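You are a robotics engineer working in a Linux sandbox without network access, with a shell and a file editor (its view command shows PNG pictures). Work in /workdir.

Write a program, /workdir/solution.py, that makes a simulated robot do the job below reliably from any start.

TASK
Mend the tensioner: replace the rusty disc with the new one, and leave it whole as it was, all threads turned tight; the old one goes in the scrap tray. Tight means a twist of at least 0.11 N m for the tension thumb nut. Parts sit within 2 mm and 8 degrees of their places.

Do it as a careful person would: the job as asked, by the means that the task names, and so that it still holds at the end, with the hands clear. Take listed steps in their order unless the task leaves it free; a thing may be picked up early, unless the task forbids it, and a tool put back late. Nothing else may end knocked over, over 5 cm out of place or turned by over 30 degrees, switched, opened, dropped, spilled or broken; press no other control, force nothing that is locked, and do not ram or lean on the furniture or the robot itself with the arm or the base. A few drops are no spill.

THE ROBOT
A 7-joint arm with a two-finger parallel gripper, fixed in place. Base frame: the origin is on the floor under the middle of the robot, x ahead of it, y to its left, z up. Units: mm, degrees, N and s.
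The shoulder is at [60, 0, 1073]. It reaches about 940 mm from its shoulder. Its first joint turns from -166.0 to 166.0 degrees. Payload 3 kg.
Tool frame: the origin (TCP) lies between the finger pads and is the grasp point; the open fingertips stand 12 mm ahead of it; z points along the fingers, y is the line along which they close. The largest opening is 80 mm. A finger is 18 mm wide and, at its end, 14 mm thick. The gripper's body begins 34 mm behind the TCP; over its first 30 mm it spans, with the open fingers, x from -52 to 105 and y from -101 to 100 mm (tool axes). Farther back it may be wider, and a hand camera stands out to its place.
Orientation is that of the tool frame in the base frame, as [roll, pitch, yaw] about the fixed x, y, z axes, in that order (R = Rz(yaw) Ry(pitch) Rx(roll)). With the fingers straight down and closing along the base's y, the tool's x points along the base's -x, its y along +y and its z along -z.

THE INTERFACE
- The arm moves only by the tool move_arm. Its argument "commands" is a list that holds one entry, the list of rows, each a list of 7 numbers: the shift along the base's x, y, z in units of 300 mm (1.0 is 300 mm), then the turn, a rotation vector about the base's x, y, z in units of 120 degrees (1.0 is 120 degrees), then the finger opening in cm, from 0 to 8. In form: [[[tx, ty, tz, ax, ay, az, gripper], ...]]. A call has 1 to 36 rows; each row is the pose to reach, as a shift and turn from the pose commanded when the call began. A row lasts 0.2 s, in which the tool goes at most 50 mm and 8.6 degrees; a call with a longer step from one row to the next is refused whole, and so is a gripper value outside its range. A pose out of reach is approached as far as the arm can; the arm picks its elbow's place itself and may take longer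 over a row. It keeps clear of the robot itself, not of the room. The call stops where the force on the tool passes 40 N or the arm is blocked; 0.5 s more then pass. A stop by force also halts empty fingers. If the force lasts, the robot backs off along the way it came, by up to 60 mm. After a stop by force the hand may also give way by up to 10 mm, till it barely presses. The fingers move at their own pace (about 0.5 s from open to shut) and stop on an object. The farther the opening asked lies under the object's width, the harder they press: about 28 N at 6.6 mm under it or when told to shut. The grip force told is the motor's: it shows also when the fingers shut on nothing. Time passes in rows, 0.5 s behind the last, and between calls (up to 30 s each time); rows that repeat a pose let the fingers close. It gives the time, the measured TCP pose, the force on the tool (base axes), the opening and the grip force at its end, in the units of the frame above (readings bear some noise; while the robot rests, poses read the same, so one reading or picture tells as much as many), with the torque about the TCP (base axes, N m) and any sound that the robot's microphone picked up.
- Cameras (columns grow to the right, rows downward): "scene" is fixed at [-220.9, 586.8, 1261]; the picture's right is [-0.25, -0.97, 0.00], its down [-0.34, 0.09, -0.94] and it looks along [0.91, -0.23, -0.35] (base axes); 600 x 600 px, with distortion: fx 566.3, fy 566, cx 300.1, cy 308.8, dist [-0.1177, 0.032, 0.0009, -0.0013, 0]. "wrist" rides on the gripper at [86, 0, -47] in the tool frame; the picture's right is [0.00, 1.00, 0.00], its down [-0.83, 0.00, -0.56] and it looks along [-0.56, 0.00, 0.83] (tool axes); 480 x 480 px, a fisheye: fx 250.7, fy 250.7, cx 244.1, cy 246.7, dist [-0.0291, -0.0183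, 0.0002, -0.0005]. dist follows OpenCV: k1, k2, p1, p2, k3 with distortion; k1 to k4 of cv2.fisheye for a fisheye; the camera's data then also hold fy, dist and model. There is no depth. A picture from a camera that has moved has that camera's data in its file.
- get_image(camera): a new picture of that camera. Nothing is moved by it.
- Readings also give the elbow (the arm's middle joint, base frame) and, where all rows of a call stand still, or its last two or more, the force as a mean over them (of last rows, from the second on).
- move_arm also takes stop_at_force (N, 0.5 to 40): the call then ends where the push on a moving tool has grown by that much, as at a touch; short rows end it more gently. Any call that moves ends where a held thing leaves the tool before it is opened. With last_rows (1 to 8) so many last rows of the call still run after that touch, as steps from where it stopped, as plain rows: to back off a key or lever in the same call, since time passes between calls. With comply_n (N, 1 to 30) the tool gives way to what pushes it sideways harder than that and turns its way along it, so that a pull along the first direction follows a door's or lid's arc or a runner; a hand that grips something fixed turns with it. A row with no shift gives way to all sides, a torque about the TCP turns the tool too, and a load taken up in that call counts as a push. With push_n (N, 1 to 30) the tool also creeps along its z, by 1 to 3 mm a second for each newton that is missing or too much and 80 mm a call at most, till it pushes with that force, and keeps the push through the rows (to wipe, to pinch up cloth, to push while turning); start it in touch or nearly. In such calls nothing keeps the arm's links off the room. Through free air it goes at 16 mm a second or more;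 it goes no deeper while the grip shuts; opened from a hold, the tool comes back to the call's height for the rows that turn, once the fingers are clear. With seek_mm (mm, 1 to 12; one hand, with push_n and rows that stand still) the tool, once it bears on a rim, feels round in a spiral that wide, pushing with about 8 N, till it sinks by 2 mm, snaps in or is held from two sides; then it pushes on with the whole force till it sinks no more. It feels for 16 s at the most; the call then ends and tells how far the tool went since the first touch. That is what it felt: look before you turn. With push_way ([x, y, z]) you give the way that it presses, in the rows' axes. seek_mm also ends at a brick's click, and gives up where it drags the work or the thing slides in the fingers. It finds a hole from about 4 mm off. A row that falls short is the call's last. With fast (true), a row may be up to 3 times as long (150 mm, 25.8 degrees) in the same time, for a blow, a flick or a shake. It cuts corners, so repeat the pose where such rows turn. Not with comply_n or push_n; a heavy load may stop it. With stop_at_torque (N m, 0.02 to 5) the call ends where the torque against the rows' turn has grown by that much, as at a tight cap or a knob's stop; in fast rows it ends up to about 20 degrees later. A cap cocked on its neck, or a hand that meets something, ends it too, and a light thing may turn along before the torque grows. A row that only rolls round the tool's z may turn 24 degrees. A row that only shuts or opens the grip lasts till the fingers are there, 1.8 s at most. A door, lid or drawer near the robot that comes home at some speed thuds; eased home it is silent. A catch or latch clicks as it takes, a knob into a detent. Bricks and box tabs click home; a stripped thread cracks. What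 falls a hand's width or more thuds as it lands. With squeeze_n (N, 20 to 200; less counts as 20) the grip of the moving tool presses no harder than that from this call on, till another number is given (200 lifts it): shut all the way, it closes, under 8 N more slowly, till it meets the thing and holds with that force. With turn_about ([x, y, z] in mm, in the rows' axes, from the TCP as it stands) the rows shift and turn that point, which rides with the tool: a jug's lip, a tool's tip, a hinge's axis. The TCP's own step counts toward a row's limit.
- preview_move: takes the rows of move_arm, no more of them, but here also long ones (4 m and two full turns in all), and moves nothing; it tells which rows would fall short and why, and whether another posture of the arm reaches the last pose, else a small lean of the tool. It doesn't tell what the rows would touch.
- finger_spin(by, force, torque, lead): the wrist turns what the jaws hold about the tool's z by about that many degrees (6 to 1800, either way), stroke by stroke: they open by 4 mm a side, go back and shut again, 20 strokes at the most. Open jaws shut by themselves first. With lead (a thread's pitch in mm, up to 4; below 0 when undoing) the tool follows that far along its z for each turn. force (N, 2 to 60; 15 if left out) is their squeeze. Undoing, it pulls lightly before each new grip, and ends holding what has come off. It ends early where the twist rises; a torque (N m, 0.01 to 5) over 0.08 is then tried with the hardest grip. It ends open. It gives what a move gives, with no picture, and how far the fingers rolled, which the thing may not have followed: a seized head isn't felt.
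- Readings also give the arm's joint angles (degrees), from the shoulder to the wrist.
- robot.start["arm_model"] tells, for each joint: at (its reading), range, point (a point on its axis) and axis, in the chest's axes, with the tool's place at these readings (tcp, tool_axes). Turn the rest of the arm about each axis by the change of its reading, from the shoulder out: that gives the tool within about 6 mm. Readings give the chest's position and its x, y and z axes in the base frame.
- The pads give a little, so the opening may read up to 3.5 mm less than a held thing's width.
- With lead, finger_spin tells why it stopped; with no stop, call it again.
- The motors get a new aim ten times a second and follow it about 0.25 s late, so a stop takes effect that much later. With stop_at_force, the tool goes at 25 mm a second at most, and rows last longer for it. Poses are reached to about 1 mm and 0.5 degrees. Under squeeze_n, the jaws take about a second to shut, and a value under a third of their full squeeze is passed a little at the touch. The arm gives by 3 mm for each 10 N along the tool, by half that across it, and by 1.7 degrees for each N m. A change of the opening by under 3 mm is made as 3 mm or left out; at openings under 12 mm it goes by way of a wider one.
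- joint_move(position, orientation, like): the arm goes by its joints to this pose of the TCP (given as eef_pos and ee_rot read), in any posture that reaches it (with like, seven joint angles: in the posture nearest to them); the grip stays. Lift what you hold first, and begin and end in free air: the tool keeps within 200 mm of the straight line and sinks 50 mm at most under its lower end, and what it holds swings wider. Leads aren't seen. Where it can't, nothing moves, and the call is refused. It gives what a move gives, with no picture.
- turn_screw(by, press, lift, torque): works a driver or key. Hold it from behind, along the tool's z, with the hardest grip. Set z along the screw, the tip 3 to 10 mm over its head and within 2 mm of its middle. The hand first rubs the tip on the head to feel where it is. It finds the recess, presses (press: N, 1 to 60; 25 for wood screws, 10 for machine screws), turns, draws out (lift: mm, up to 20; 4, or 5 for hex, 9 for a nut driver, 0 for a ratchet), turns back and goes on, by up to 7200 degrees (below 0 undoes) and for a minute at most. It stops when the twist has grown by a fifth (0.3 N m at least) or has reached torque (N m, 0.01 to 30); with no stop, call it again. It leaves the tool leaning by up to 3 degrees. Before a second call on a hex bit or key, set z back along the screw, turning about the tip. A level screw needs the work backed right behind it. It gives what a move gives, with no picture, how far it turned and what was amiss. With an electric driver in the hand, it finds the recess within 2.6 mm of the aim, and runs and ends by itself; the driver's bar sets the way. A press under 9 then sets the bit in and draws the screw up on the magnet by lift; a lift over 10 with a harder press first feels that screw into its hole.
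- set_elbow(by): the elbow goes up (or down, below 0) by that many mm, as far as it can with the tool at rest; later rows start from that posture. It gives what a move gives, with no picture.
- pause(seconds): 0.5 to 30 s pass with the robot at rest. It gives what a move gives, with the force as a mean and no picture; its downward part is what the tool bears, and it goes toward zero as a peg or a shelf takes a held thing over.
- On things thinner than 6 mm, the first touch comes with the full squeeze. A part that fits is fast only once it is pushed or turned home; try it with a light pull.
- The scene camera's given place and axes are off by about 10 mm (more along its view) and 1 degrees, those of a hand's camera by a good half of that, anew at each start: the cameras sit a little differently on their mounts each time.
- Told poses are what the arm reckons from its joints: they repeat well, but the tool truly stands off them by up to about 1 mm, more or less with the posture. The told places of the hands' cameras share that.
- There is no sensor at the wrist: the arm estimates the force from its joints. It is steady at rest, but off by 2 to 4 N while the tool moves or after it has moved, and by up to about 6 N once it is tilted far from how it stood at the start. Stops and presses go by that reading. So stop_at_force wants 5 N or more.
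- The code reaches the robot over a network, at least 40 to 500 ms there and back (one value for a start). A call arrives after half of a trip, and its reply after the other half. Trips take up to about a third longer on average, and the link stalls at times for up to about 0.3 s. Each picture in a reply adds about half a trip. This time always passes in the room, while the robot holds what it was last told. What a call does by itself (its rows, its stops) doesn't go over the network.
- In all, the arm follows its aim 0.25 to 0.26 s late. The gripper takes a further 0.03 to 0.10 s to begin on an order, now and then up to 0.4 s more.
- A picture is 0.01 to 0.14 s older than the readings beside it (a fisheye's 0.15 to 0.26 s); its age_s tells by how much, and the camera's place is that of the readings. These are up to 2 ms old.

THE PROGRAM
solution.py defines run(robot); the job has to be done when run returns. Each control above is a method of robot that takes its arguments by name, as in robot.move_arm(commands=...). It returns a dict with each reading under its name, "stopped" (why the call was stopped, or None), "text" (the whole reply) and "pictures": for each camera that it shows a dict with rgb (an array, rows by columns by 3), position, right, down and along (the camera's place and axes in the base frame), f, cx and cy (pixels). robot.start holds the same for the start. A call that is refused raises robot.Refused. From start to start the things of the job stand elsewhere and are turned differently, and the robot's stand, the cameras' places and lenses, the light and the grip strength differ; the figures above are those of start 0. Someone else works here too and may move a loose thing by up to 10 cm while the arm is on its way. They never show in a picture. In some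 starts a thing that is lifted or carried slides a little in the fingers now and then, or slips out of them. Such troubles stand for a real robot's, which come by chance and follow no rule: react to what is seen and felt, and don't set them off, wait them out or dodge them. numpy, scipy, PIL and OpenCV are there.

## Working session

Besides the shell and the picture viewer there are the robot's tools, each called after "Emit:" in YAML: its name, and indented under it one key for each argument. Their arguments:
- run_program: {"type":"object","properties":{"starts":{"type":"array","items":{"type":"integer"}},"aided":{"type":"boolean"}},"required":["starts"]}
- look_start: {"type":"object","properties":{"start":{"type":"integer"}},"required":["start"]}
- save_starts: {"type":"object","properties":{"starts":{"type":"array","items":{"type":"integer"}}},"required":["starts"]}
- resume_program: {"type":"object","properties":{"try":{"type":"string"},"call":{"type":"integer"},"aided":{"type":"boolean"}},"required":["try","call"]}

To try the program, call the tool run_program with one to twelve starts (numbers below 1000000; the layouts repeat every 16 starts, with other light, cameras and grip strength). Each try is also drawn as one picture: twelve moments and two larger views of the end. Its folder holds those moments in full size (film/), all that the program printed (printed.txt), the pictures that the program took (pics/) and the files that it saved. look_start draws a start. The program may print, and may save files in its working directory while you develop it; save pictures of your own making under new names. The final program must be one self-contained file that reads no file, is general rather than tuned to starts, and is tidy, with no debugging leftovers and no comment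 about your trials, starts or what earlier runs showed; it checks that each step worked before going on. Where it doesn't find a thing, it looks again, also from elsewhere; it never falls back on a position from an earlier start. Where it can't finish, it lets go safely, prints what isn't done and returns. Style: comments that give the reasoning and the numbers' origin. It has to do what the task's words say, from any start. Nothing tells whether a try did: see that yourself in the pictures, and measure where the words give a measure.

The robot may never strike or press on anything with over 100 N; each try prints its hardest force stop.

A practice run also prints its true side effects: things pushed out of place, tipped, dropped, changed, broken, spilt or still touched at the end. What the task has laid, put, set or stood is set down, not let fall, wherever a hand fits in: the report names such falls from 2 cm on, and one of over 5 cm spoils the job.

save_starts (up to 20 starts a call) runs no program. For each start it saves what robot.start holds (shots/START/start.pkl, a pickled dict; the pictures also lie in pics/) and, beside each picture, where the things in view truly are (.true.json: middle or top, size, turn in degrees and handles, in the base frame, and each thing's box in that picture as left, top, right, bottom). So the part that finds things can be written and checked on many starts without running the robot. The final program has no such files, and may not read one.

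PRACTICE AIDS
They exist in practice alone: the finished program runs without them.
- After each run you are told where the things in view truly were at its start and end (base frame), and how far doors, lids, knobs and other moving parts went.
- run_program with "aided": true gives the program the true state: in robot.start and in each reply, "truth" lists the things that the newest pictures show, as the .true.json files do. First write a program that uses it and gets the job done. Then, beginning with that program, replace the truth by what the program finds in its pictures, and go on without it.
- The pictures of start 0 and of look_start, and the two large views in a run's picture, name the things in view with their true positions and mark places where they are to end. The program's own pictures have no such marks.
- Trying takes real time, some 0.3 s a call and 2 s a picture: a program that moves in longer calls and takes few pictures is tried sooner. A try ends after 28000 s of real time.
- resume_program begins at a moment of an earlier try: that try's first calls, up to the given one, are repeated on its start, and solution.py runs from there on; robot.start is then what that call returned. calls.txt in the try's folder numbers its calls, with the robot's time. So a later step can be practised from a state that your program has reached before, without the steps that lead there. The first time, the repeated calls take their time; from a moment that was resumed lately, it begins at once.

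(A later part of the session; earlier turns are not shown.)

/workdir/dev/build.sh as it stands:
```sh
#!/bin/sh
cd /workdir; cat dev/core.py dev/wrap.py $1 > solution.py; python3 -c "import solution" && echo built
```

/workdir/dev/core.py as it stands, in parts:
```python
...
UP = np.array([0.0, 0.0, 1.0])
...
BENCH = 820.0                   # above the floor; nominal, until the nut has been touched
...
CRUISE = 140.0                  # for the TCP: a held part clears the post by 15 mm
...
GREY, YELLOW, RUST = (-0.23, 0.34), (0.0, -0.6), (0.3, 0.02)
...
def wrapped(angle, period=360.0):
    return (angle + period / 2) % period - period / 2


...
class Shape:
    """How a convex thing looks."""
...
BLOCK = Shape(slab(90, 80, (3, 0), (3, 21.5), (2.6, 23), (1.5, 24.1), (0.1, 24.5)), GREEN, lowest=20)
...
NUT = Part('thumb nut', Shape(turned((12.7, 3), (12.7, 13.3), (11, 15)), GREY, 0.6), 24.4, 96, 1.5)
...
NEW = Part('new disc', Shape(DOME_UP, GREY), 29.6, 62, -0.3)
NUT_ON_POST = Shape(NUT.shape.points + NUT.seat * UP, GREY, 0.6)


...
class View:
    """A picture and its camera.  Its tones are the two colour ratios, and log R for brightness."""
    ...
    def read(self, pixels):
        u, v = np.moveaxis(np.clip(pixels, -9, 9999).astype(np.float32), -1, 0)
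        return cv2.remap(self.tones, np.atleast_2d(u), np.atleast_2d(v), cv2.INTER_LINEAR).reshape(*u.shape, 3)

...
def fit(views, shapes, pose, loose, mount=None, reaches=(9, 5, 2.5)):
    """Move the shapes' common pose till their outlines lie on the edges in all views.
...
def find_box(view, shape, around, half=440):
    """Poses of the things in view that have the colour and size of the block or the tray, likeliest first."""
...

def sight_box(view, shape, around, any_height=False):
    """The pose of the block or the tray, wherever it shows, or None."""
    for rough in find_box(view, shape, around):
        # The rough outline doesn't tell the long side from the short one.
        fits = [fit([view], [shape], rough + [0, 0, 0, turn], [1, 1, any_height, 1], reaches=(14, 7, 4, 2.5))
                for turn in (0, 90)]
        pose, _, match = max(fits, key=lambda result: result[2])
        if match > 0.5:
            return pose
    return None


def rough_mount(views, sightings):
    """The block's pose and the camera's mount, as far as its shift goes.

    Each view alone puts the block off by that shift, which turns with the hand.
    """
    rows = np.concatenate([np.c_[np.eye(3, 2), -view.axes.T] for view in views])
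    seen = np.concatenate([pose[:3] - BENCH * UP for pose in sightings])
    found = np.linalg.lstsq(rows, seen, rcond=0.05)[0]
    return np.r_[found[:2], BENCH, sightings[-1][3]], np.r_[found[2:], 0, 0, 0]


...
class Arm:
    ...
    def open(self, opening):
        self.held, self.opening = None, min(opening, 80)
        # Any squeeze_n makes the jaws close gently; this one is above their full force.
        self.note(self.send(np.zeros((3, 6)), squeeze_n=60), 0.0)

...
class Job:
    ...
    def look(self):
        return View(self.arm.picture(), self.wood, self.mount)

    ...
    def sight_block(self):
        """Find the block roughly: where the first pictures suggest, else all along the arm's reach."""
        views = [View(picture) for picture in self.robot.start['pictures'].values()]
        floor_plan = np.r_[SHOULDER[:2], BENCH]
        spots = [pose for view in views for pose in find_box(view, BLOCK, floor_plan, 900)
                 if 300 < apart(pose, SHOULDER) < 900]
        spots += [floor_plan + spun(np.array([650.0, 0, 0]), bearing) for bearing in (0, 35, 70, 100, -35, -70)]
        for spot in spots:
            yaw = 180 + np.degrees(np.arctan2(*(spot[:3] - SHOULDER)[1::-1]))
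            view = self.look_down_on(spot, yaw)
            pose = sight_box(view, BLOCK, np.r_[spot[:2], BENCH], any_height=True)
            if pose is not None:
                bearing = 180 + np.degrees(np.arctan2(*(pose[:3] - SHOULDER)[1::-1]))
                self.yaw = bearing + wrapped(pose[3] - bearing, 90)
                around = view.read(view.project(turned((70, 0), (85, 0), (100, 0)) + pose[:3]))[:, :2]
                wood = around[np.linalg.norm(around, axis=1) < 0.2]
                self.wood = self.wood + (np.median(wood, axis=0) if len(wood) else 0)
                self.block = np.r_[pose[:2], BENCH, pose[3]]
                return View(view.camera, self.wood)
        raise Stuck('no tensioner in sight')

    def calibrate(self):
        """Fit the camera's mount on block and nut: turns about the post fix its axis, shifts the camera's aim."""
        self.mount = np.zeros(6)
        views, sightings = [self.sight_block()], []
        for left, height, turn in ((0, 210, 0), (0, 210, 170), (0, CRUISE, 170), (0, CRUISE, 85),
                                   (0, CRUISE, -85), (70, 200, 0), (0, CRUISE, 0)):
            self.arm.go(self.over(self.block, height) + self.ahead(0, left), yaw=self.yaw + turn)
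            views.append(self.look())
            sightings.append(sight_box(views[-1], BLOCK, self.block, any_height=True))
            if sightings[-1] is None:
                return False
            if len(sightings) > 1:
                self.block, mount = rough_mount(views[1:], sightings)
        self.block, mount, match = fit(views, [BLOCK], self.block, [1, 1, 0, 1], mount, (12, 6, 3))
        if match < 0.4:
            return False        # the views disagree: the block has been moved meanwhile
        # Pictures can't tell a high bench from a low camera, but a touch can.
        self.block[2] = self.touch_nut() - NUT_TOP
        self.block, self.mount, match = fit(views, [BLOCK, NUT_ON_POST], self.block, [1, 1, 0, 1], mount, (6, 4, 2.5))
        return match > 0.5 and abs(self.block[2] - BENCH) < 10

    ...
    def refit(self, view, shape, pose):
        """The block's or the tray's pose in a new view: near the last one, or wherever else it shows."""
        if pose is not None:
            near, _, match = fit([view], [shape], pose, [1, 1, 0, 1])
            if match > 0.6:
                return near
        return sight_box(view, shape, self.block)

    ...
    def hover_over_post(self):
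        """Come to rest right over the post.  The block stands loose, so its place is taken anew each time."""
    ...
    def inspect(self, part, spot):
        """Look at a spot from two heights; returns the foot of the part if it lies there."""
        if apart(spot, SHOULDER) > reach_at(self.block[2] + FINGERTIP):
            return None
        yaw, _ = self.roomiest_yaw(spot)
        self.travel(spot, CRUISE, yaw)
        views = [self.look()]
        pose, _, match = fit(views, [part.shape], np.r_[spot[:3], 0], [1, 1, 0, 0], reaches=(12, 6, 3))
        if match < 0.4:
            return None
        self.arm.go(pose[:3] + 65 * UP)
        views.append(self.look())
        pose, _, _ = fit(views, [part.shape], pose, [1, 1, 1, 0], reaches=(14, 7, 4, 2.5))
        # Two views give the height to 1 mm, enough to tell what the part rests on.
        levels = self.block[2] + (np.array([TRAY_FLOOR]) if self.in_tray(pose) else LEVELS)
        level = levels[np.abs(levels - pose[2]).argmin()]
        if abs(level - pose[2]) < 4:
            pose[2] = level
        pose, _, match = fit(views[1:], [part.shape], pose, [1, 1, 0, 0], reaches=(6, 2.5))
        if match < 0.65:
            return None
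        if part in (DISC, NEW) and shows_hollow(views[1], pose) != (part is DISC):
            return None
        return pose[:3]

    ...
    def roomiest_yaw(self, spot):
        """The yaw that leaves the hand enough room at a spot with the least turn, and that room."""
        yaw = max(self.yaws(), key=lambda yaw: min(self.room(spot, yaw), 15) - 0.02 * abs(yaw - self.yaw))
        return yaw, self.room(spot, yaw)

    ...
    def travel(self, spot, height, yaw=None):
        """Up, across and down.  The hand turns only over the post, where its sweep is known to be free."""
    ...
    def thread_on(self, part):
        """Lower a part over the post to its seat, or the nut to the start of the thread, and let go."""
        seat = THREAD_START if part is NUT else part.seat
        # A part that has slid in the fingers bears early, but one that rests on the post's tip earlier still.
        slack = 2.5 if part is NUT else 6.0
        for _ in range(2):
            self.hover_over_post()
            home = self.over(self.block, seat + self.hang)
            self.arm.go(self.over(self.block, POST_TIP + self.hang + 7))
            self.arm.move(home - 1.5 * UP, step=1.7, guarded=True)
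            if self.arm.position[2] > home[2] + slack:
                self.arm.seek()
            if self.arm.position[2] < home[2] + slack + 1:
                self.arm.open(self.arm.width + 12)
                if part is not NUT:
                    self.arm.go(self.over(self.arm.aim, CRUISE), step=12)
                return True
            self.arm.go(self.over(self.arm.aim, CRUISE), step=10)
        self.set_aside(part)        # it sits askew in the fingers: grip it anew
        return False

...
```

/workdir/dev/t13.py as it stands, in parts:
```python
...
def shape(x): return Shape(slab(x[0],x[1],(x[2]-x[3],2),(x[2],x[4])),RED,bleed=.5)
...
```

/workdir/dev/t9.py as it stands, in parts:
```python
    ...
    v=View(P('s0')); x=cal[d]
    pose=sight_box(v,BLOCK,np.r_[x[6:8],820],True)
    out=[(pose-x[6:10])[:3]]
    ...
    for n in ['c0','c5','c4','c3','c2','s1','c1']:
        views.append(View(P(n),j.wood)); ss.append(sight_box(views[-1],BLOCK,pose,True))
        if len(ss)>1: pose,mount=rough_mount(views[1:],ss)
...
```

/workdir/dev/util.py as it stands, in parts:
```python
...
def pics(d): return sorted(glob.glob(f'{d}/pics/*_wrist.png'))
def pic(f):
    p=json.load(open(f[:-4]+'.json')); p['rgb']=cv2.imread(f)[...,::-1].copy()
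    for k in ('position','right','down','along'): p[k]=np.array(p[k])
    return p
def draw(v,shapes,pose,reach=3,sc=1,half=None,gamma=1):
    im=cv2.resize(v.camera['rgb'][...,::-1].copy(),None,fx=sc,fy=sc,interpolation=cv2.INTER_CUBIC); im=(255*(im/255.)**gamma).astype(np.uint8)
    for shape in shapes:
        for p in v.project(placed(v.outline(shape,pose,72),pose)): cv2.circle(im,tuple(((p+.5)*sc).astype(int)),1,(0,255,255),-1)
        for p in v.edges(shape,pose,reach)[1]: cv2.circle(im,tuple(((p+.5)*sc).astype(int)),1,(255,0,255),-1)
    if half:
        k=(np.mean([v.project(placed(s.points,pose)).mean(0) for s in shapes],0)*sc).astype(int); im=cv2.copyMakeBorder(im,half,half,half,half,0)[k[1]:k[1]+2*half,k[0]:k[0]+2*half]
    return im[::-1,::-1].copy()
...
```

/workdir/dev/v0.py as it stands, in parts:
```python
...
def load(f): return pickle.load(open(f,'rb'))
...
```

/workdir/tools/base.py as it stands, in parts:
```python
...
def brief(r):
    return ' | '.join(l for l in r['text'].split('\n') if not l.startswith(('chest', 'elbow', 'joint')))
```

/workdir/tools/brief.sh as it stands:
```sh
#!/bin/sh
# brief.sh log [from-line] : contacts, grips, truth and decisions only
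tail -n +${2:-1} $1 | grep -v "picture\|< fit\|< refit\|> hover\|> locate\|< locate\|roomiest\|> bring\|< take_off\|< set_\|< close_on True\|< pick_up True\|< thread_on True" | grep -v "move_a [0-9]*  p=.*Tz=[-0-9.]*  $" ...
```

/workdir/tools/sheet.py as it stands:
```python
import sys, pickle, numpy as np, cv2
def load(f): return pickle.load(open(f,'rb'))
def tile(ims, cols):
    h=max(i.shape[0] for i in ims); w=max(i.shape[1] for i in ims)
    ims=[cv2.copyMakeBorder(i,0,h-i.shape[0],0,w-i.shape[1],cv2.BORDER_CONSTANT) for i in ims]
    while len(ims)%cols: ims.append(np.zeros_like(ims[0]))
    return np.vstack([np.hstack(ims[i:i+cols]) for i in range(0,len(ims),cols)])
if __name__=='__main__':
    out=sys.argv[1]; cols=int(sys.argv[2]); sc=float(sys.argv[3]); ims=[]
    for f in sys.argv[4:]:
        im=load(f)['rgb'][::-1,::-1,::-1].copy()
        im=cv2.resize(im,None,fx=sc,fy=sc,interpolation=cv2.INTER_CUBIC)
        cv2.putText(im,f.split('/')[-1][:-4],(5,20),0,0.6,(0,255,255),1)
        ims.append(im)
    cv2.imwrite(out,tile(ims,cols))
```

```bash
cd /workdir && export OMP_NUM_THREADS=1 OPENBLAS_NUM_THREADS=1 && python3 - <<'EOF'
s=open('dev/core.py').read()
old=s[s.index('def sight_box('):s.index('def rough_mount')]
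new='''def sight_box(view, shapes, around, any_height=False):
    """The pose of the block or the tray, wherever it shows, or None.  Further shapes stand on the first."""
    loose = [1, 1, any_height, 1]
    for rough in find_box(view, shapes[0], around):
        # The rough outline doesn't tell the long side from the short one.
        poses = [fit([view], shapes[:1], rough + [0, 0, 0, turn], loose, reaches=(14, 7, 4))[0] for turn in (0, 90)]
        pose, _, match = max((fit([view], shapes, pose, loose, reaches=(4, 2.5)) for pose in poses),
                             key=lambda result: result[2])
        if match > 0.5:
            return pose
    return None


'''
s=s.replace(old,new)
s=s.replace("sight_box(view, BLOCK, np.r_[spot[:2], BENCH], any_height=True)","sight_box(view, TENSIONER, np.r_[spot[:2], BENCH], any_height=True)")
s=s.replace("sight_box(views[-1], BLOCK, self.block, any_height=True)","sight_box(views[-1], TENSIONER, self.block, any_height=True)")
s=s.replace("return sight_box(view, shape, self.block)","return sight_box(view, [shape], self.block)")
s=s.replace("NUT_ON_POST = Shape(NUT.shape.points + NUT.seat * UP, GREY, 0.6)","NUT_ON_POST = Shape(NUT.shape.points + NUT.seat * UP, GREY, 0.6)\nTENSIONER = [BLOCK, NUT_ON_POST]")
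s=s.replace("fit(views, [BLOCK, NUT_ON_POST], self.block, [1, 1, 0, 1], mount, (6, 4, 2.5))\n        return match > 0.5","fit(views, TENSIONER, self.block, [1, 1, 0, 1], mount, (6, 4, 2.5))\n        return match > 0.3")
s=s.replace("""        yaw, _ = self.roomiest_yaw(spot)
        self.travel(spot, CRUISE, yaw)
        views = [self.look()]
        pose, _, match = fit(views, [part.shape], np.r_[spot[:3], 0], [1, 1, 0, 0], reaches=(12, 6, 3))
        if match < 0.4:
            return None
""","""        yaw, room = self.roomiest_yaw(spot)
        if room < -4:
            return None
        self.travel(spot, CRUISE, yaw)
        views = [self.look()]
        pose, _, _ = fit(views, [part.shape], np.r_[spot[:3], 0], [1, 1, 0, 0], reaches=(12, 6))
        pose, _, match = fit(views, [part.shape], pose, [1, 1, 1, 0], reaches=(6, 3))
        if match < 0.5 or not -12 < pose[2] - self.block[2] < 35:
            return None
""")
s=s.replace("""        for _ in range(2):
            self.hover_over_post()
            home =""","""        yaw = self.arm.yaw          # as it was picked up, so that it goes on turned as it was
        for _ in range(2):
            self.hover_over_post()
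            self.travel(self.block, CRUISE, yaw)
            home =""")
open('dev/core.py','w').write(s)
EOF
sed -i 's/sight_box(v,BLOCK,/sight_box(v,TENSIONER,/; s/sight_box(views\[-1\],BLOCK,/sight_box(views[-1],TENSIONER,/' dev/t9.py; python3 dev/t9.py | grep -v "^  " | cut -c1-110 | head -20; dev/build.sh
```

```text
start1 [  0.19   0.09 -10.12] [-0.44 -0.18] [-0.34 -0.01] 0.65 0.75 [-0.07  0.05] [ 0.45  0.1   0.72 -0.01  0.
start11 [1.95 0.96 4.71] [-0.39 -0.19] [-0.29  0.29] 0.68 0.66 [-0.06 -0.01] [-0.09  0.44  0.52 -0.13 -0.01  0
start12 [-5.48 -5.24 -2.04] [-0.26 -0.01] [-0.34 -0.14] 0.7 0.71 [-0.03  0.07] [-0.04  0.31  0.47 -0.07 -0.   
start13 [ 6.11  2.05 -1.2 ] [-0.31 -0.3 ] [-0.95 -0.2 ] 0.71 0.75 [-0.09  0.03] [ 0.28  0.14  0.65 -0.04  0.09
start14 [-3.05  5.65 -1.02] [-0.15  0.09] [-1.69  0.36] 0.68 0.62 [0.02 0.02] [-0.19  0.55  0.59 -0.17 -0.08  
start15 [ 2.22 -0.51  0.61] [-0.21 -0.17] [-1.14  0.18] 0.68 0.69 [-0.07  0.04] [ 0.26  0.13  0.62 -0.02  0.08
start2 [ 7.93  9.6  -9.6 ] [-0.16 -0.08] [-1.03  0.22] 0.71 0.69 [-0.01  0.02] [ 0.32  0.35  0.96 -0.08  0.09 
start4 [10.36  9.53  0.63] [-0.35 -0.32] [-1.48  0.02] 0.68 0.64 [0.01 0.03] [ 0.6   0.14  0.72  0.02  0.17 -0
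start5 [  6.99   3.18 -11.57] [-0.27 -0.21] [-0.29 -0.18] 0.65 0.71 [-0.07  0.05] [ 0.06 -0.34 -0.12  0.12  0.
start6 [-2.98 -0.49  3.94] [0.09 0.2 ] [0.31 0.12] 0.67 0.63 [0.01 0.05] [ 0.22  0.34  0.87 -0.07  0.08 -0.09]
start7 [-8.91  1.73 17.86] [-0.13  0.04] [-0.85  0.38] 0.7 0.69 [0.06 0.1 ] [ 0.5   0.19  0.81  0.02  0.16 -0.
start9 [ 0.3   2.19 -4.74] [0.05 0.13] [0.06 0.16] 0.68 0.73 [-0.05  0.02] [ 0.02  0.01  0.07 -0.01  0.01  0.0
start3 [  8.96  10.5  -12.14] [-0.26 -0.07] [-0.45 -0.  ] 0.68 0.64 [0.03 0.05] [ 0.44  0.2   0.94 -0.02  0.13
builtTraceback (most recent call last):
  File "/workdir/dev/t9.py", line 19, in <module>
    if len(ss)>1: pose,mount=rough_mount(views[1:],ss)
                             ~~~~~~~~~~~^^^^^^^^^^^^^^
  File "/workdir/dev/core.py", line 329, in rough_mount
    seen = np.concatenate([pose[:3] - BENCH * UP for pose in sightings])
                           ~~~~^^^^
TypeError: 'NoneType' object is not subscriptable
```

```bash
cd /workdir && export OMP_NUM_THREADS=1 OPENBLAS_NUM_THREADS=1 && cat > dev/t12.py <<'EOF'
from util import *
cal=load('dev/cal2.pkl'); loose=[1,1,1,1]
for d,(pose,mount,wood) in cal.items():
    out=[]
    for n in ['s0','c0','c5','c4','c3','c2','s1','c1']:
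        v=View(load(f'{d}/{n}.pkl'),wood); rough=find_box(v,BLOCK,pose)[0]; r=[]
        for turn in (0,90):
            p,_,m0=fit([v],[BLOCK],rough+[0,0,0,turn],loose,reaches=(14,7,4)); p,_,m=fit([v],TENSIONER,p,loose,reaches=(6,4,2.5)); r.append((abs(wrapped(p[3]-pose[3],180))>45,m,m0))
        r.sort(); out.append(f'{r[0][1]:.2f}/{r[1][1]:.2f}'+('!' if r[0][0]==r[1][0] else ''))
    print(d[14:],*out)
EOF
python3 dev/t12.py
```

```text
1 0.81/0.52 0.65/0.50 0.82/0.47 0.72/0.52 0.67/0.43 0.69/0.52 0.71/0.43 0.58/0.41
11 0.87/0.51 0.87/0.55 0.87/0.54 0.83/0.39 0.85/0.39 0.85/0.41 0.69/0.47 0.86/0.38
12 0.90/0.60 0.85/0.47 0.88/0.47 0.86/0.38 0.78/0.42 0.86/0.48 0.72/0.51 0.83/0.37
13 0.88/0.63 0.86/0.53 0.88/0.53 0.83/0.39 0.80/0.48 0.84/0.43 0.75/0.55 0.78/0.35
14 0.87/0.61 0.85/0.56 0.87/0.56 0.82/0.40 0.83/0.44 0.88/0.44 0.66/0.45 0.86/0.38
15 0.92/0.59 0.86/0.54 0.86/0.49 0.81/0.38 0.84/0.53 0.84/0.43 0.75/0.50 0.81/0.37
2 0.90/0.69 0.87/0.56 0.90/0.56 0.85/0.34 0.81/0.43 0.87/0.43 0.71/0.52 0.90/0.40
4 0.90/0.59 0.85/0.55 0.83/0.49 0.79/0.34 0.83/0.52 0.84/0.48 0.66/0.42 0.85/0.37
5 0.91/0.62 0.88/0.56 0.90/0.52 0.81/0.45 0.78/0.41 0.85/0.40 0.71/0.46 0.81/0.37
6 0.88/0.67 0.85/0.56 0.86/0.55 0.78/0.36 0.80/0.38 0.84/0.53 0.70/0.39 0.86/0.35
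7 0.87/0.62 0.67/0.52 0.66/0.54 0.60/0.40 0.65/0.47 0.61/0.50 0.69/0.36 0.67/0.36
9 0.91/0.67 0.88/0.50 0.85/0.52 0.82/0.35 0.81/0.41 0.86/0.44 0.71/0.55 0.84/0.39
3 0.92/0.65 0.87/0.53 0.87/0.53 0.84/0.37 0.80/0.53 0.85/0.49 0.67/0.37 0.88/0.37
8 0.87/0.60 0.82/0.56 0.89/0.48 0.82/0.41 0.76/0.40 0.81/0.45 0.33/0.36 0.75/0.40
10 0.90/0.61 0.87/0.48 0.79/0.56 0.67/0.35 0.69/0.37 0.84/0.40 0.66/0.51 0.87/0.43
```

```bash
cd /workdir; ls; ls dev runs tools; wc -l dev/core.py
```

```text
dev
pics
runs
shots
solution.py
start0
tools
view
dev:
build.sh
cal.pkl
cal.py
cal2.pkl
core.py
exp_cal.py
old_aided_solution.py
t1.py
t10.py
t11.py
t12.py
t13.py
t2.py
t3.py
t4.py
t5.py
t6.py
t7.py
t8.py
t9.py
util.py
v0.py
wrap.py

runs:
002_start0
003_start0
004_start0
005_start0
006_start0
007_start0
008_start0
009_start0
010_start0
011_start0
012_start0
013_start10
013_start3
013_start5
013_start8
014_start1
014_start11
014_start12
014_start13
014_start14
014_start15
014_start2
014_start4
014_start5
014_start6
014_start7
014_start9
015_start10
015_start14
015_start5
015_start7
016_start10
016_start20
016_start26
016_start42

tools:
aided.py
base.py
brief.sh
cam.py
crops.py
exp1.py
exp2.py
exp3.py
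exp4.py
exp5.py
exp6.py
exp7.py
sheet.py
918 dev/core.py
```

```bash
cd /workdir; sed -n 1,480p dev/core.py
```

```text
"""Mend the thread tensioner: swap its rusty disc for the new one.

From the foot up, the post carries the rusty disc, a good disc, the release
washer, the spring and the thumb nut.  The nut is spun off, the good parts are
set aside on the bench, the rusty disc is laid in the scrap tray, and the stack
is rebuilt on the new disc and tightened.

Things are found by fitting their outlines to the hand camera's pictures.  That
camera's mount is off by up to 15 mm, so it is first calibrated on the tensioner.
Units: mm, degrees, N.  A pose is (x, y, z of the thing's foot, yaw).
"""
from dataclasses import dataclass

import cv2
import numpy as np
from scipy.ndimage import distance_transform_edt, gaussian_filter1d
from scipy.optimize import least_squares
from scipy.spatial import ConvexHull
from scipy.spatial.transform import Rotation

UP = np.array([0.0, 0.0, 1.0])

# The robot, from its description.
SHOULDER = np.array([60.0, 0.0, 1073.0])
FINGERTIP = 12.0                # ahead of the TCP
FINGER = np.array([18.0, 14.0])  # width and thickness
# Footprint of the hand's body in tool axes: the palm, and the camera beside it.
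HAND = np.array([(x, y, 0.0) for x in np.linspace(-52, 108, 12) for y in np.linspace(-101, 101, 15)
                 if x < 40 or abs(y) < 32])
TOUCH = 7.0                     # N; the force estimate wanders by up to 5 N

# Heights above the bench, measured on the tensioner and its surroundings.
BENCH = 820.0                   # above the floor; nominal, until the nut has been touched
POST_TIP = 107.0
NUT_TOP = 111.0
THREAD_START = 102.0            # the nut's foot, where its thread takes hold
PITCH = 1.0
TRAY_FLOOR = 4.0
LEVELS = np.array([0.0, 12.0, 20.0, 24.5])  # bench, pegboard, a peg's collar, the block's base
CRUISE = 140.0                  # for the TCP: a held part clears the post by 15 mm
SURVEY = 335.0                  # for the TCP: the fingers clear the standing leaflet by 55 mm
TRAY_INSIDE = np.array([101.0, 81.0])

# Colours as (log R/G, log B/G), which shade leaves alone.  All but the first are
# differences from the bench's wood, so a camera's colour cast drops out, too.
WOOD_TONE = np.array([0.25, -0.37])
WOOD, GREEN, RED = (0.0, 0.0), (-0.72, 0.2), (0.7, 0.35)
GREY, YELLOW, RUST = (-0.23, 0.34), (0.0, -0.6), (0.3, 0.02)
PALETTE = [WOOD, GREEN, RED, GREY, YELLOW, RUST]
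BLEED = 1.2                     # pixels that a colour edge shifts by, per unit of log brightness across it

TRIES = 4


class Stuck(Exception):
    """The job can't go on."""


class Slipped(Exception):
    """The part has left the jaws."""


# ---------------------------------------------------------------- shapes

def unit(vectors):
    return vectors / np.maximum(np.linalg.norm(vectors, axis=-1, keepdims=True), 1e-9)


def apart(a, b):
    """Distance as seen from above."""
    return np.linalg.norm(a[..., :2] - b[..., :2], axis=-1)


def wrapped(angle, period=360.0):
    return (angle + period / 2) % period - period / 2


def spun(points, yaw):
    c, s = np.cos(np.radians(yaw)), np.sin(np.radians(yaw))
    return points @ np.array([[c, s, 0], [-s, c, 0], [0, 0, 1]])


def placed(points, pose):
    return spun(points, pose[3]) + pose[:3]


def turned(*profile):
    """Points of a round thing, from pairs of radius and height."""
    a = np.linspace(0, 2 * np.pi, 48, endpoint=False)
    return np.concatenate([np.c_[r * np.cos(a), r * np.sin(a), np.full(48, z)] for r, z in profile])


def slab(length, width, *profile):
    """Points of a box with round corners, from pairs of corner radius and height."""
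    points = turned(*profile)
    core = np.array([length, width, 0]) / 2 - max(r for r, _ in profile) * (1 - UP)
    return points + np.sign(spun(points, 1)) * core


@dataclass(eq=False)
class Shape:
    """How a convex thing looks."""
    points: np.ndarray
    colour: tuple
    dark: float = 0.0           # how much its being darker than its surroundings counts
    lowest: float = -np.inf     # its outline is too faint to use below this height


@dataclass(eq=False)
class Part:
    name: str
    shape: Shape
    width: float                # as the jaws read it
    seat: float                 # its foot in the stack, above the bench
    bite: float                 # fingertips above its foot, so that they miss the part below


BLOCK = Shape(slab(90, 80, (3, 0), (3, 21.5), (2.6, 23), (1.5, 24.1), (0.1, 24.5)), GREEN, lowest=20)
TRAY = Shape(slab(109, 89, (5.3, 2), (7, 22)), RED)
DOME_UP = turned((16.1, 1.5), (9, 5))

NUT = Part('thumb nut', Shape(turned((12.7, 3), (12.7, 13.3), (11, 15)), GREY, 0.6), 24.4, 96, 1.5)
SPRING = Part('spring', Shape(turned((9.5, 0), (9.5, 1.5), (5.7, 18)), GREY, 0.2), 18.5, 78, 1.0)
WASHER = Part('washer', Shape(turned((12.1, 0), (12.1, 6)), YELLOW), 22.4, 72, 1.0)
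DISC = Part('good disc', Shape(turned((16.3, 5)), GREY), 29.6, 67, 0.7)
RUSTY = Part('rusty disc', Shape(DOME_UP, RUST, 0.3), 29.6, 62, -0.3)
NEW = Part('new disc', Shape(DOME_UP, GREY), 29.6, 62, -0.3)
NUT_ON_POST = Shape(NUT.shape.points + NUT.seat * UP, GREY, 0.6)
TENSIONER = [BLOCK, NUT_ON_POST]


# ---------------------------------------------------------------- seeing

class View:
    """A picture and its camera.  Its tones are the two colour ratios, and log R for brightness."""

    def __init__(self, picture, wood=WOOD_TONE, mount=np.zeros(6)):
        self.camera = picture
        smooth = cv2.GaussianBlur(picture['rgb'].astype(np.float32), (0, 0), 0.6)
        r, g, b = cv2.split(np.log(smooth + 6))     # the offset keeps the grain of black areas down
        self.tones = np.dstack([r - g - wood[0], b - g - wood[1], r]).astype(np.float32)
        self.fisheye = picture.get('model') == 'fisheye'
        self.remount(mount)

    def remount(self, mount):
        """Correct the told place by a shift and a turn in the camera's own axes."""
        told = np.array([self.camera[axis] for axis in ('right', 'down', 'along')])
        self.eye = self.camera['position'] + mount[:3] @ told
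        self.axes = cv2.Rodrigues(np.radians(mount[3:]))[0] @ told

    def project(self, points):
        camera, k = self.camera, self.camera['dist']
        x, y, z = np.moveaxis((points - self.eye) @ self.axes.T, -1, 0)
        off_axis = np.maximum(np.hypot(x, y), 1e-9)
        if self.fisheye:
            angle = np.arctan2(off_axis, z)
            scale = angle * np.polyval([k[3], k[2], k[1], k[0], 1], angle ** 2) / off_axis
        else:                   # only for rough searches, so the tangential terms don't matter
            slope = off_axis / np.maximum(z, 1e-3)
            scale = slope * np.polyval([k[1], k[0], 1], np.minimum(slope, 1) ** 2) / off_axis
        return np.stack([camera['f'] * x * scale + camera['cx'], camera['fy'] * y * scale + camera['cy']], -1)

    def read(self, pixels):
        u, v = np.moveaxis(np.clip(pixels, -9, 9999).astype(np.float32), -1, 0)
        return cv2.remap(self.tones, np.atleast_2d(u), np.atleast_2d(v), cv2.INTER_LINEAR).reshape(*u.shape, 3)

    def shows(self, pixels):
        inside = np.all((pixels >= 0) & (pixels <= np.array(self.tones.shape[1::-1]) - 1), axis=-1)
        if self.fisheye:        # the lens's circle ends at 1 rad, and the hand fills the picture's lower end
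            ray = (pixels - [self.camera['cx'], self.camera['cy']]) / self.camera['f']
            inside &= (np.linalg.norm(ray, axis=-1) < 1) & (ray[..., 1] < 0.17)
        return inside

    def outline(self, shape, pose, count):
        """Evenly spread points of the shape that lie on its outline from here."""
        rays = placed(shape.points, pose) - self.eye
        ahead = unit(rays.mean(0))
        across = unit(np.cross(ahead, self.axes[1]))
        flat = np.c_[rays @ across, rays @ np.cross(ahead, across)] / (rays @ ahead)[:, None]
        corners = ConvexHull(flat).vertices
        loop = np.r_[corners, corners[0]]
        run = np.r_[0, np.cumsum(np.linalg.norm(np.diff(flat[loop], axis=0), axis=1))]
        stations = np.linspace(0, run[-1], count, endpoint=False)
        return np.stack([np.interp(stations, run, c) for c in shape.points[loop].T], -1)

    def edges(self, shape, pose, reach):
        """Search `reach` pixels across the outline for the step from the shape's colour to what is behind it.

        Returns the outline's points, the pixels found, the outward normals, and how many points were tried.
        """
        points = self.outline(shape, pose, 72)
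        pixels = self.project(placed(points, pose))
        normals = unit(np.roll(pixels, -1, 0) - np.roll(pixels, 1, 0))[:, ::-1] * [1, -1]
        normals *= np.sign(np.sum(normals * (pixels - pixels.mean(0))))
        offsets = np.arange(-reach - 2, reach + 2.1, 0.2)
        profiles = self.read(pixels[:, None] + offsets[:, None] * normals[:, None])
        behind = profiles[:, -6:, :2].mean(1)
        contrast = unit(np.c_[shape.colour - behind, np.full(len(points), -shape.dark)])
        likeness = np.einsum('nsk,nk->ns', profiles, contrast)
        fall = -5 * gaussian_filter1d(likeness, 3, axis=1, order=1)[:, 10:-10]      # per pixel
        steepest = fall.argmax(1)
        tried = points[:, 2] > shape.lowest
        # True edges fall by 0.1 to 0.3 a pixel, the grain of the picture by under 0.04.
        good = tried & (fall.max(1) > 0.05) & (steepest > 0) & (steepest < fall.shape[1] - 1)
        # In a blurred edge the brighter side's colour prevails, and eats into the darker side.
        light = profiles @ [-0.5, 0, 1]
        step = np.take_along_axis(light[:, 20:] - light[:, :-20], steepest[:, None], 1)
        found = pixels + (offsets[10 + steepest, None] + BLEED * (1 - shape.dark) * step) * normals
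        return points[good], found[good], normals[good], tried.sum()


def fit(views, shapes, pose, loose, mount=None, reaches=(9, 5, 2.5)):
    """Move the shapes' common pose till their outlines lie on the edges in all views.

    `loose` marks the pose's entries that may change.  Given a `mount`, the camera's is fitted as well.
    Returns the pose, the mount and the share of the outline that matches in the worst view.
    """
    state = np.r_[pose, np.zeros(6) if mount is None else mount]
    free = np.r_[loose, [mount is not None] * 6].astype(bool)

    def misses(matches):
        return [np.sum((view.project(placed(points, state[:4])) - found) * normals, 1)
                for view, points, found, normals, _ in matches]

    def residuals(values, matches):
        state[free] = values
        if mount is not None:
            for view in views:
                view.remount(state[4:])
        # The mount's usual error, 10 mm and 1 degree, holds what the views leave open.
        return np.concatenate(misses(matches) + [state[4:7] / 20, state[7:] / 2])

    for reach in reaches:
        residuals(state[free], [])
        matches = [(view, *view.edges(shape, state[:4], reach)) for view in views for shape in shapes]
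        best = least_squares(residuals, state[free], loss='cauchy', f_scale=reach / 4, max_nfev=12, args=(matches,))
        residuals(best.x, [])
    shares = [np.sum(np.abs(miss) < 1.2) / max(match[4], 1) for miss, match in zip(misses(matches), matches)]
    return state[:4], state[4:], np.reshape(shares, (len(views), -1)).mean(1).min()


class Plan:
    """A view redrawn from straight above, on the level plane through `pose` and along its axes."""

    def __init__(self, view, pose, half=440, cell=2.0):
        self.pose, self.half, self.cell = np.array(pose), half, cell
        x, y = np.meshgrid(*[np.arange(-half, half + cell / 2, cell)] * 2)
        self.points = placed(np.dstack([x, y, 0 * x]), self.pose)
        pixels = view.project(self.points)
        self.seen = view.shows(pixels)
        self.tones = view.read(pixels)[..., :2]
        self.nearest = np.linalg.norm(self.tones[:, :, None] - np.array(PALETTE), axis=-1).argmin(-1)

    def having(self, colour):
        return self.seen & (self.nearest == PALETTE.index(colour))

    def morphed(self, mask, operation, size):
        kernel = np.ones((2 * int(size / self.cell / 2) + 1,) * 2, np.uint8)
        return cv2.morphologyEx(mask.astype(np.uint8), operation, kernel) > 0

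    def patches(self, colour, least, most):
        """Patches of a colour and area, as (pose of the box around it, share of wood in its surroundings)."""
        mask = self.morphed(self.having(colour), cv2.MORPH_OPEN, 6)     # drops the fringes between other colours
        count, labels, stats, _ = cv2.connectedComponentsWithStats(mask.astype(np.uint8))
        found = []
        for label in range(1, count):
            if least < stats[label, cv2.CC_STAT_AREA] * self.cell ** 2 < most:
                patch = labels == label
                middle, sides, yaw = cv2.minAreaRect(self.points[patch][:, :2].astype(np.float32))
                around = self.morphed(patch, cv2.MORPH_DILATE, 50) & ~patch
                pose = np.r_[middle, self.pose[2], yaw + 90 * (sides[1] > sides[0])]
                found.append((pose, self.having(WOOD)[around].mean()))
        return found

    def gaps(self, mask):
        """Distance to the mask, below zero inside it."""
        return (distance_transform_edt(~mask) - distance_transform_edt(mask)) * self.cell

    def value(self, layer, points):
        cells = (spun(points - self.pose[:3], -self.pose[3])[..., :2] + self.half) / self.cell
        cells = np.clip(np.round(cells).astype(int), 0, len(layer) - 1)
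        return layer[cells[..., 1], cells[..., 0]]

    def bare(self):
        """Plain bench.  The pegboard is wooden, too, but 0.1 deeper in colour."""
        tones = cv2.GaussianBlur(self.tones, (0, 0), 4 / self.cell)
        return self.having(WOOD) & (tones @ [0.5, -0.87] < 0.055)

    def tall(self, tray):
        """What the hand's body must stay away from: the post, and big things on the bench but block and tray."""
        _, labels, stats, _ = cv2.connectedComponentsWithStats(self.having(WOOD).astype(np.uint8))
        wood = (labels == 1 + stats[1:, cv2.CC_STAT_AREA].argmax()).astype(np.uint8)
        bench = cv2.fillConvexPoly(0 * wood, cv2.convexHull(cv2.findNonZero(wood)), 1) > 0
        low = self.having(WOOD) | (self.having(GREEN) & (apart(self.points, self.pose) < 90))
        if tray is not None:
            low |= self.having(RED) & (apart(self.points, tray) < 100)
        return self.morphed(bench & ~low, cv2.MORPH_OPEN, 50) | (apart(self.points, self.pose) < 17)


def find_box(view, shape, around, half=440):
    """Poses of the things in view that have the colour and size of the block or the tray, likeliest first."""
    top = shape.points[:, 2].max()
    plan = Plan(view, np.r_[around[:2], around[2] + top, 0], half, 3.0)
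    area = np.prod(np.ptp(shape.points[:, :2], axis=0))
    patches = sorted(plan.patches(shape.colour, 0.4 * area, 3.5 * area), key=lambda patch: -patch[1])
    # The leaflet's drawings of the block have white paper around them, not wood.
    return [pose - np.r_[top * UP, 0] for pose, wood in patches if wood > 0.2]


def sight_box(view, shapes, around, any_height=False):
    """The pose of the block or the tray, wherever it shows, or None.  Further shapes stand on the first."""
    loose = [1, 1, any_height, 1]
    for rough in find_box(view, shapes[0], around):
        # The rough outline doesn't tell the long side from the short one.
        poses = [fit([view], shapes[:1], rough + [0, 0, 0, turn], loose, reaches=(14, 7, 4))[0] for turn in (0, 90)]
        pose, _, match = max((fit([view], shapes, pose, loose, reaches=(4, 2.5)) for pose in poses),
                             key=lambda result: result[2])
        if match > 0.5:
            return pose
    return None


def rough_mount(views, sightings):
    """The block's pose and the camera's mount, as far as its shift goes.

    Each view alone puts the block off by that shift, which turns with the hand.
    """
    rows = np.concatenate([np.c_[np.eye(3, 2), -view.axes.T] for view in views])
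    seen = np.concatenate([pose[:3] - BENCH * UP for pose in sightings])
    found = np.linalg.lstsq(rows, seen, rcond=0.05)[0]
    return np.r_[found[:2], BENCH, sightings[-1][3]], np.r_[found[2:], 0, 0, 0]


def shows_hollow(view, pose):
    """Whether a disc lies hollow side up: hub and rim then make rings (0.65 and more, the dome under 0.3)."""
    rings = turned(*[(radius, 4) for radius in np.arange(5.5, 13, 0.5)]).reshape(-1, 48, 3)
    brightness = view.read(view.project(rings + pose[:3]))[..., 2]
    return np.median(np.abs(np.diff(brightness, 2, axis=0)).sum(0)) > 0.45


# ---------------------------------------------------------------- moving

def pointing_down(yaw):
    """At yaw 0 the tool's x, the camera's side, lies along the base's x."""
    return Rotation.from_euler('xz', [180, yaw], degrees=True)


def reach_at(height):
    """Radius that the TCP reaches, fingers down: the wrist, 207 above and 88 behind it, reaches 719."""
    return 88 + np.sqrt(719 ** 2 - (height + 207 - SHOULDER[2]) ** 2) - 6


def within_reach(point):
    shrink = min(1, reach_at(point[2]) / apart(point, SHOULDER))
    return np.r_[SHOULDER[:2] + shrink * (point - SHOULDER)[:2], point[2]]


class Arm:
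    """Moves to absolute poses, and notices when a held part is gone."""

    def __init__(self, robot):
        self.robot = robot
        self.wrist_range = robot.start['arm_model']['range'][6]
        self.opening = min(robot.start['gripper_width'], 80)
        self.held = None
        self.note(robot.start)

    def note(self, reply, trust=1.0):
        """Take in a reply.  Rows count from the commanded pose, which isn't told, so track it as `aim`."""
        self.reply = reply
        self.position = np.array(reply['eef_pos'], float)
        self.yaw = reply['ee_rot'][2]
        self.width = reply['gripper_width']
        facing = Rotation.from_euler('xyz', reply['ee_rot'], degrees=True)
        if trust == 1:
            self.aim, self.facing = self.position, facing
        else:
            self.aim = self.aim + trust * (self.position - self.aim)
            self.facing = Rotation.from_rotvec(trust * (facing * self.facing.inv()).as_rotvec()) * self.facing
        if self.held and self.width < self.opening + 1.5:
            self.held = None
            raise Slipped

    def send(self, rows, **options):
        rows = [[*map(float, row), self.opening / 10] for row in rows]
        return self.robot.move_arm(commands=[rows], **options)

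    def turn_to(self, yaw):
        """The turn to this yaw that the last joint has room for."""
        turn = wrapped(yaw - self.yaw)
        joint = self.reply['joint angles'][6] - turn
        low, high = self.wrist_range
        return turn + 360 * (joint > high) - 360 * (joint < low)

    def move(self, *way, yaw=None, step=35.0, guarded=False):
        """Go through the points of `way`, fingers down, turning to `yaw`.  Tells whether something stopped it."""
        points = [self.aim]
        for target in way:
            count = int(np.ceil(np.linalg.norm(target - points[-1]) / step))
            # The arm lags by a row, so a repeated row keeps it from cutting the corner.
            points += list(np.linspace(points[-1], target, count + 1)[1:]) + [target] * (not guarded)
        yaw_now = self.yaw if yaw is None else yaw - self.turn_to(yaw)
        turn = 0 if yaw is None else yaw - yaw_now
        count = max(len(points) - 1, int(np.ceil(abs(turn) / 7)), 1)
        shares = np.arange(1, count + 1) / count
        stations = np.stack([np.interp(shares, np.linspace(0, 1, len(points)), c) for c in np.transpose(points)], -1)
        # A call takes 36 rows, and its rotation vectors must stay under half a turn.
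        for rows in np.array_split(np.arange(count), max(np.ceil(count / 36), np.ceil(abs(turn) / 172))):
            facings = [pointing_down(yaw_now + turn * share) for share in shares[rows]]
            turns = [(facing * self.facing.inv()).as_rotvec(degrees=True) for facing in facings]
            reply = self.send(np.c_[(stations[rows] - self.aim) / 300, np.array(turns) / 120],
                              **({'stop_at_force': TOUCH} if guarded else {}))
            self.aim, self.facing = stations[rows[-1]], facings[-1]
            self.note(reply, 1.0 if reply['stopped'] else 0.2)
            if reply['stopped']:
                return True
        return False

    def go(self, *way, **options):
        """A move through free air."""
        if self.move(*way, **options) and self.move(way[-1] if way else self.aim, **options):
            raise Stuck(f"the arm can't get through ({self.reply['stopped']})")

    def open(self, opening):
        self.held, self.opening = None, min(opening, 80)
        # Any squeeze_n makes the jaws close gently; this one is above their full force.
        self.note(self.send(np.zeros((3, 6)), squeeze_n=60), 0.0)

    def squeeze_for(self, part):
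        """7 mm under the width gives the full force, yet the jaws can't clamp the post if the part slips out."""
        return max(part.width - 7, 12.2)

    def grip(self, part):
        """Close on a part; tells whether the width is the part's."""
        self.open(self.squeeze_for(part))
        if abs(self.width - part.width) < 1.8:
            self.held = part
        return self.held is part

    def seek(self):
        """Feel round for a hole and push home."""
        self.note(self.send(np.zeros((3, 6)), push_n=5, seek_mm=4))

    def spin(self, by, **options):
        """Turn the nut; returns how far the fingers rolled."""
        self.held = None
        self.note(self.robot.finger_spin(by=by, lead=PITCH * np.sign(by), **options))
        self.opening = self.width
        return abs(self.reply['fingers rolled'])

    def picture(self):
        self.robot.pause(seconds=0.5)       # a picture is up to 0.26 s old, and must show the arm at rest
        return self.robot.get_image(camera='wrist')['pictures']['wrist']


# ---------------------------------------------------------------- the job

class Job:
    def __init__(self, robot):
        self.robot = robot
        self.arm = Arm(robot)
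        self.wood, self.mount = WOOD_TONE, np.zeros(6)
        self.block = self.tray = None   # poses; the block's z is the bench's
        self.yaw = None                 # the hand's: square to the block, the camera towards the robot
        self.plan = self.to_clutter = self.to_tall = None
        self.lies = {}                  # where each part that is off the post was last seen
        self.nut_foot = NUT.seat
        self.hang = FINGERTIP           # from the TCP down to the held part's foot

    def steps(self):
        yield 'find the tensioner', self.find_tensioner
        yield 'find the new disc and the scrap tray', self.find_supplies
        for part in NUT, SPRING, WASHER, DISC:
            yield f'take off the {part.name}', lambda part=part: self.bring(part, self.set_aside)
        yield 'lay the rusty disc in the scrap tray', self.scrap
        for part in NEW, DISC, WASHER, SPRING:
            yield f'fit the {part.name}', lambda part=part: self.bring(part, self.thread_on)
        yield 'screw the thumb nut on tight', self.screw_on

    # -- looking
```

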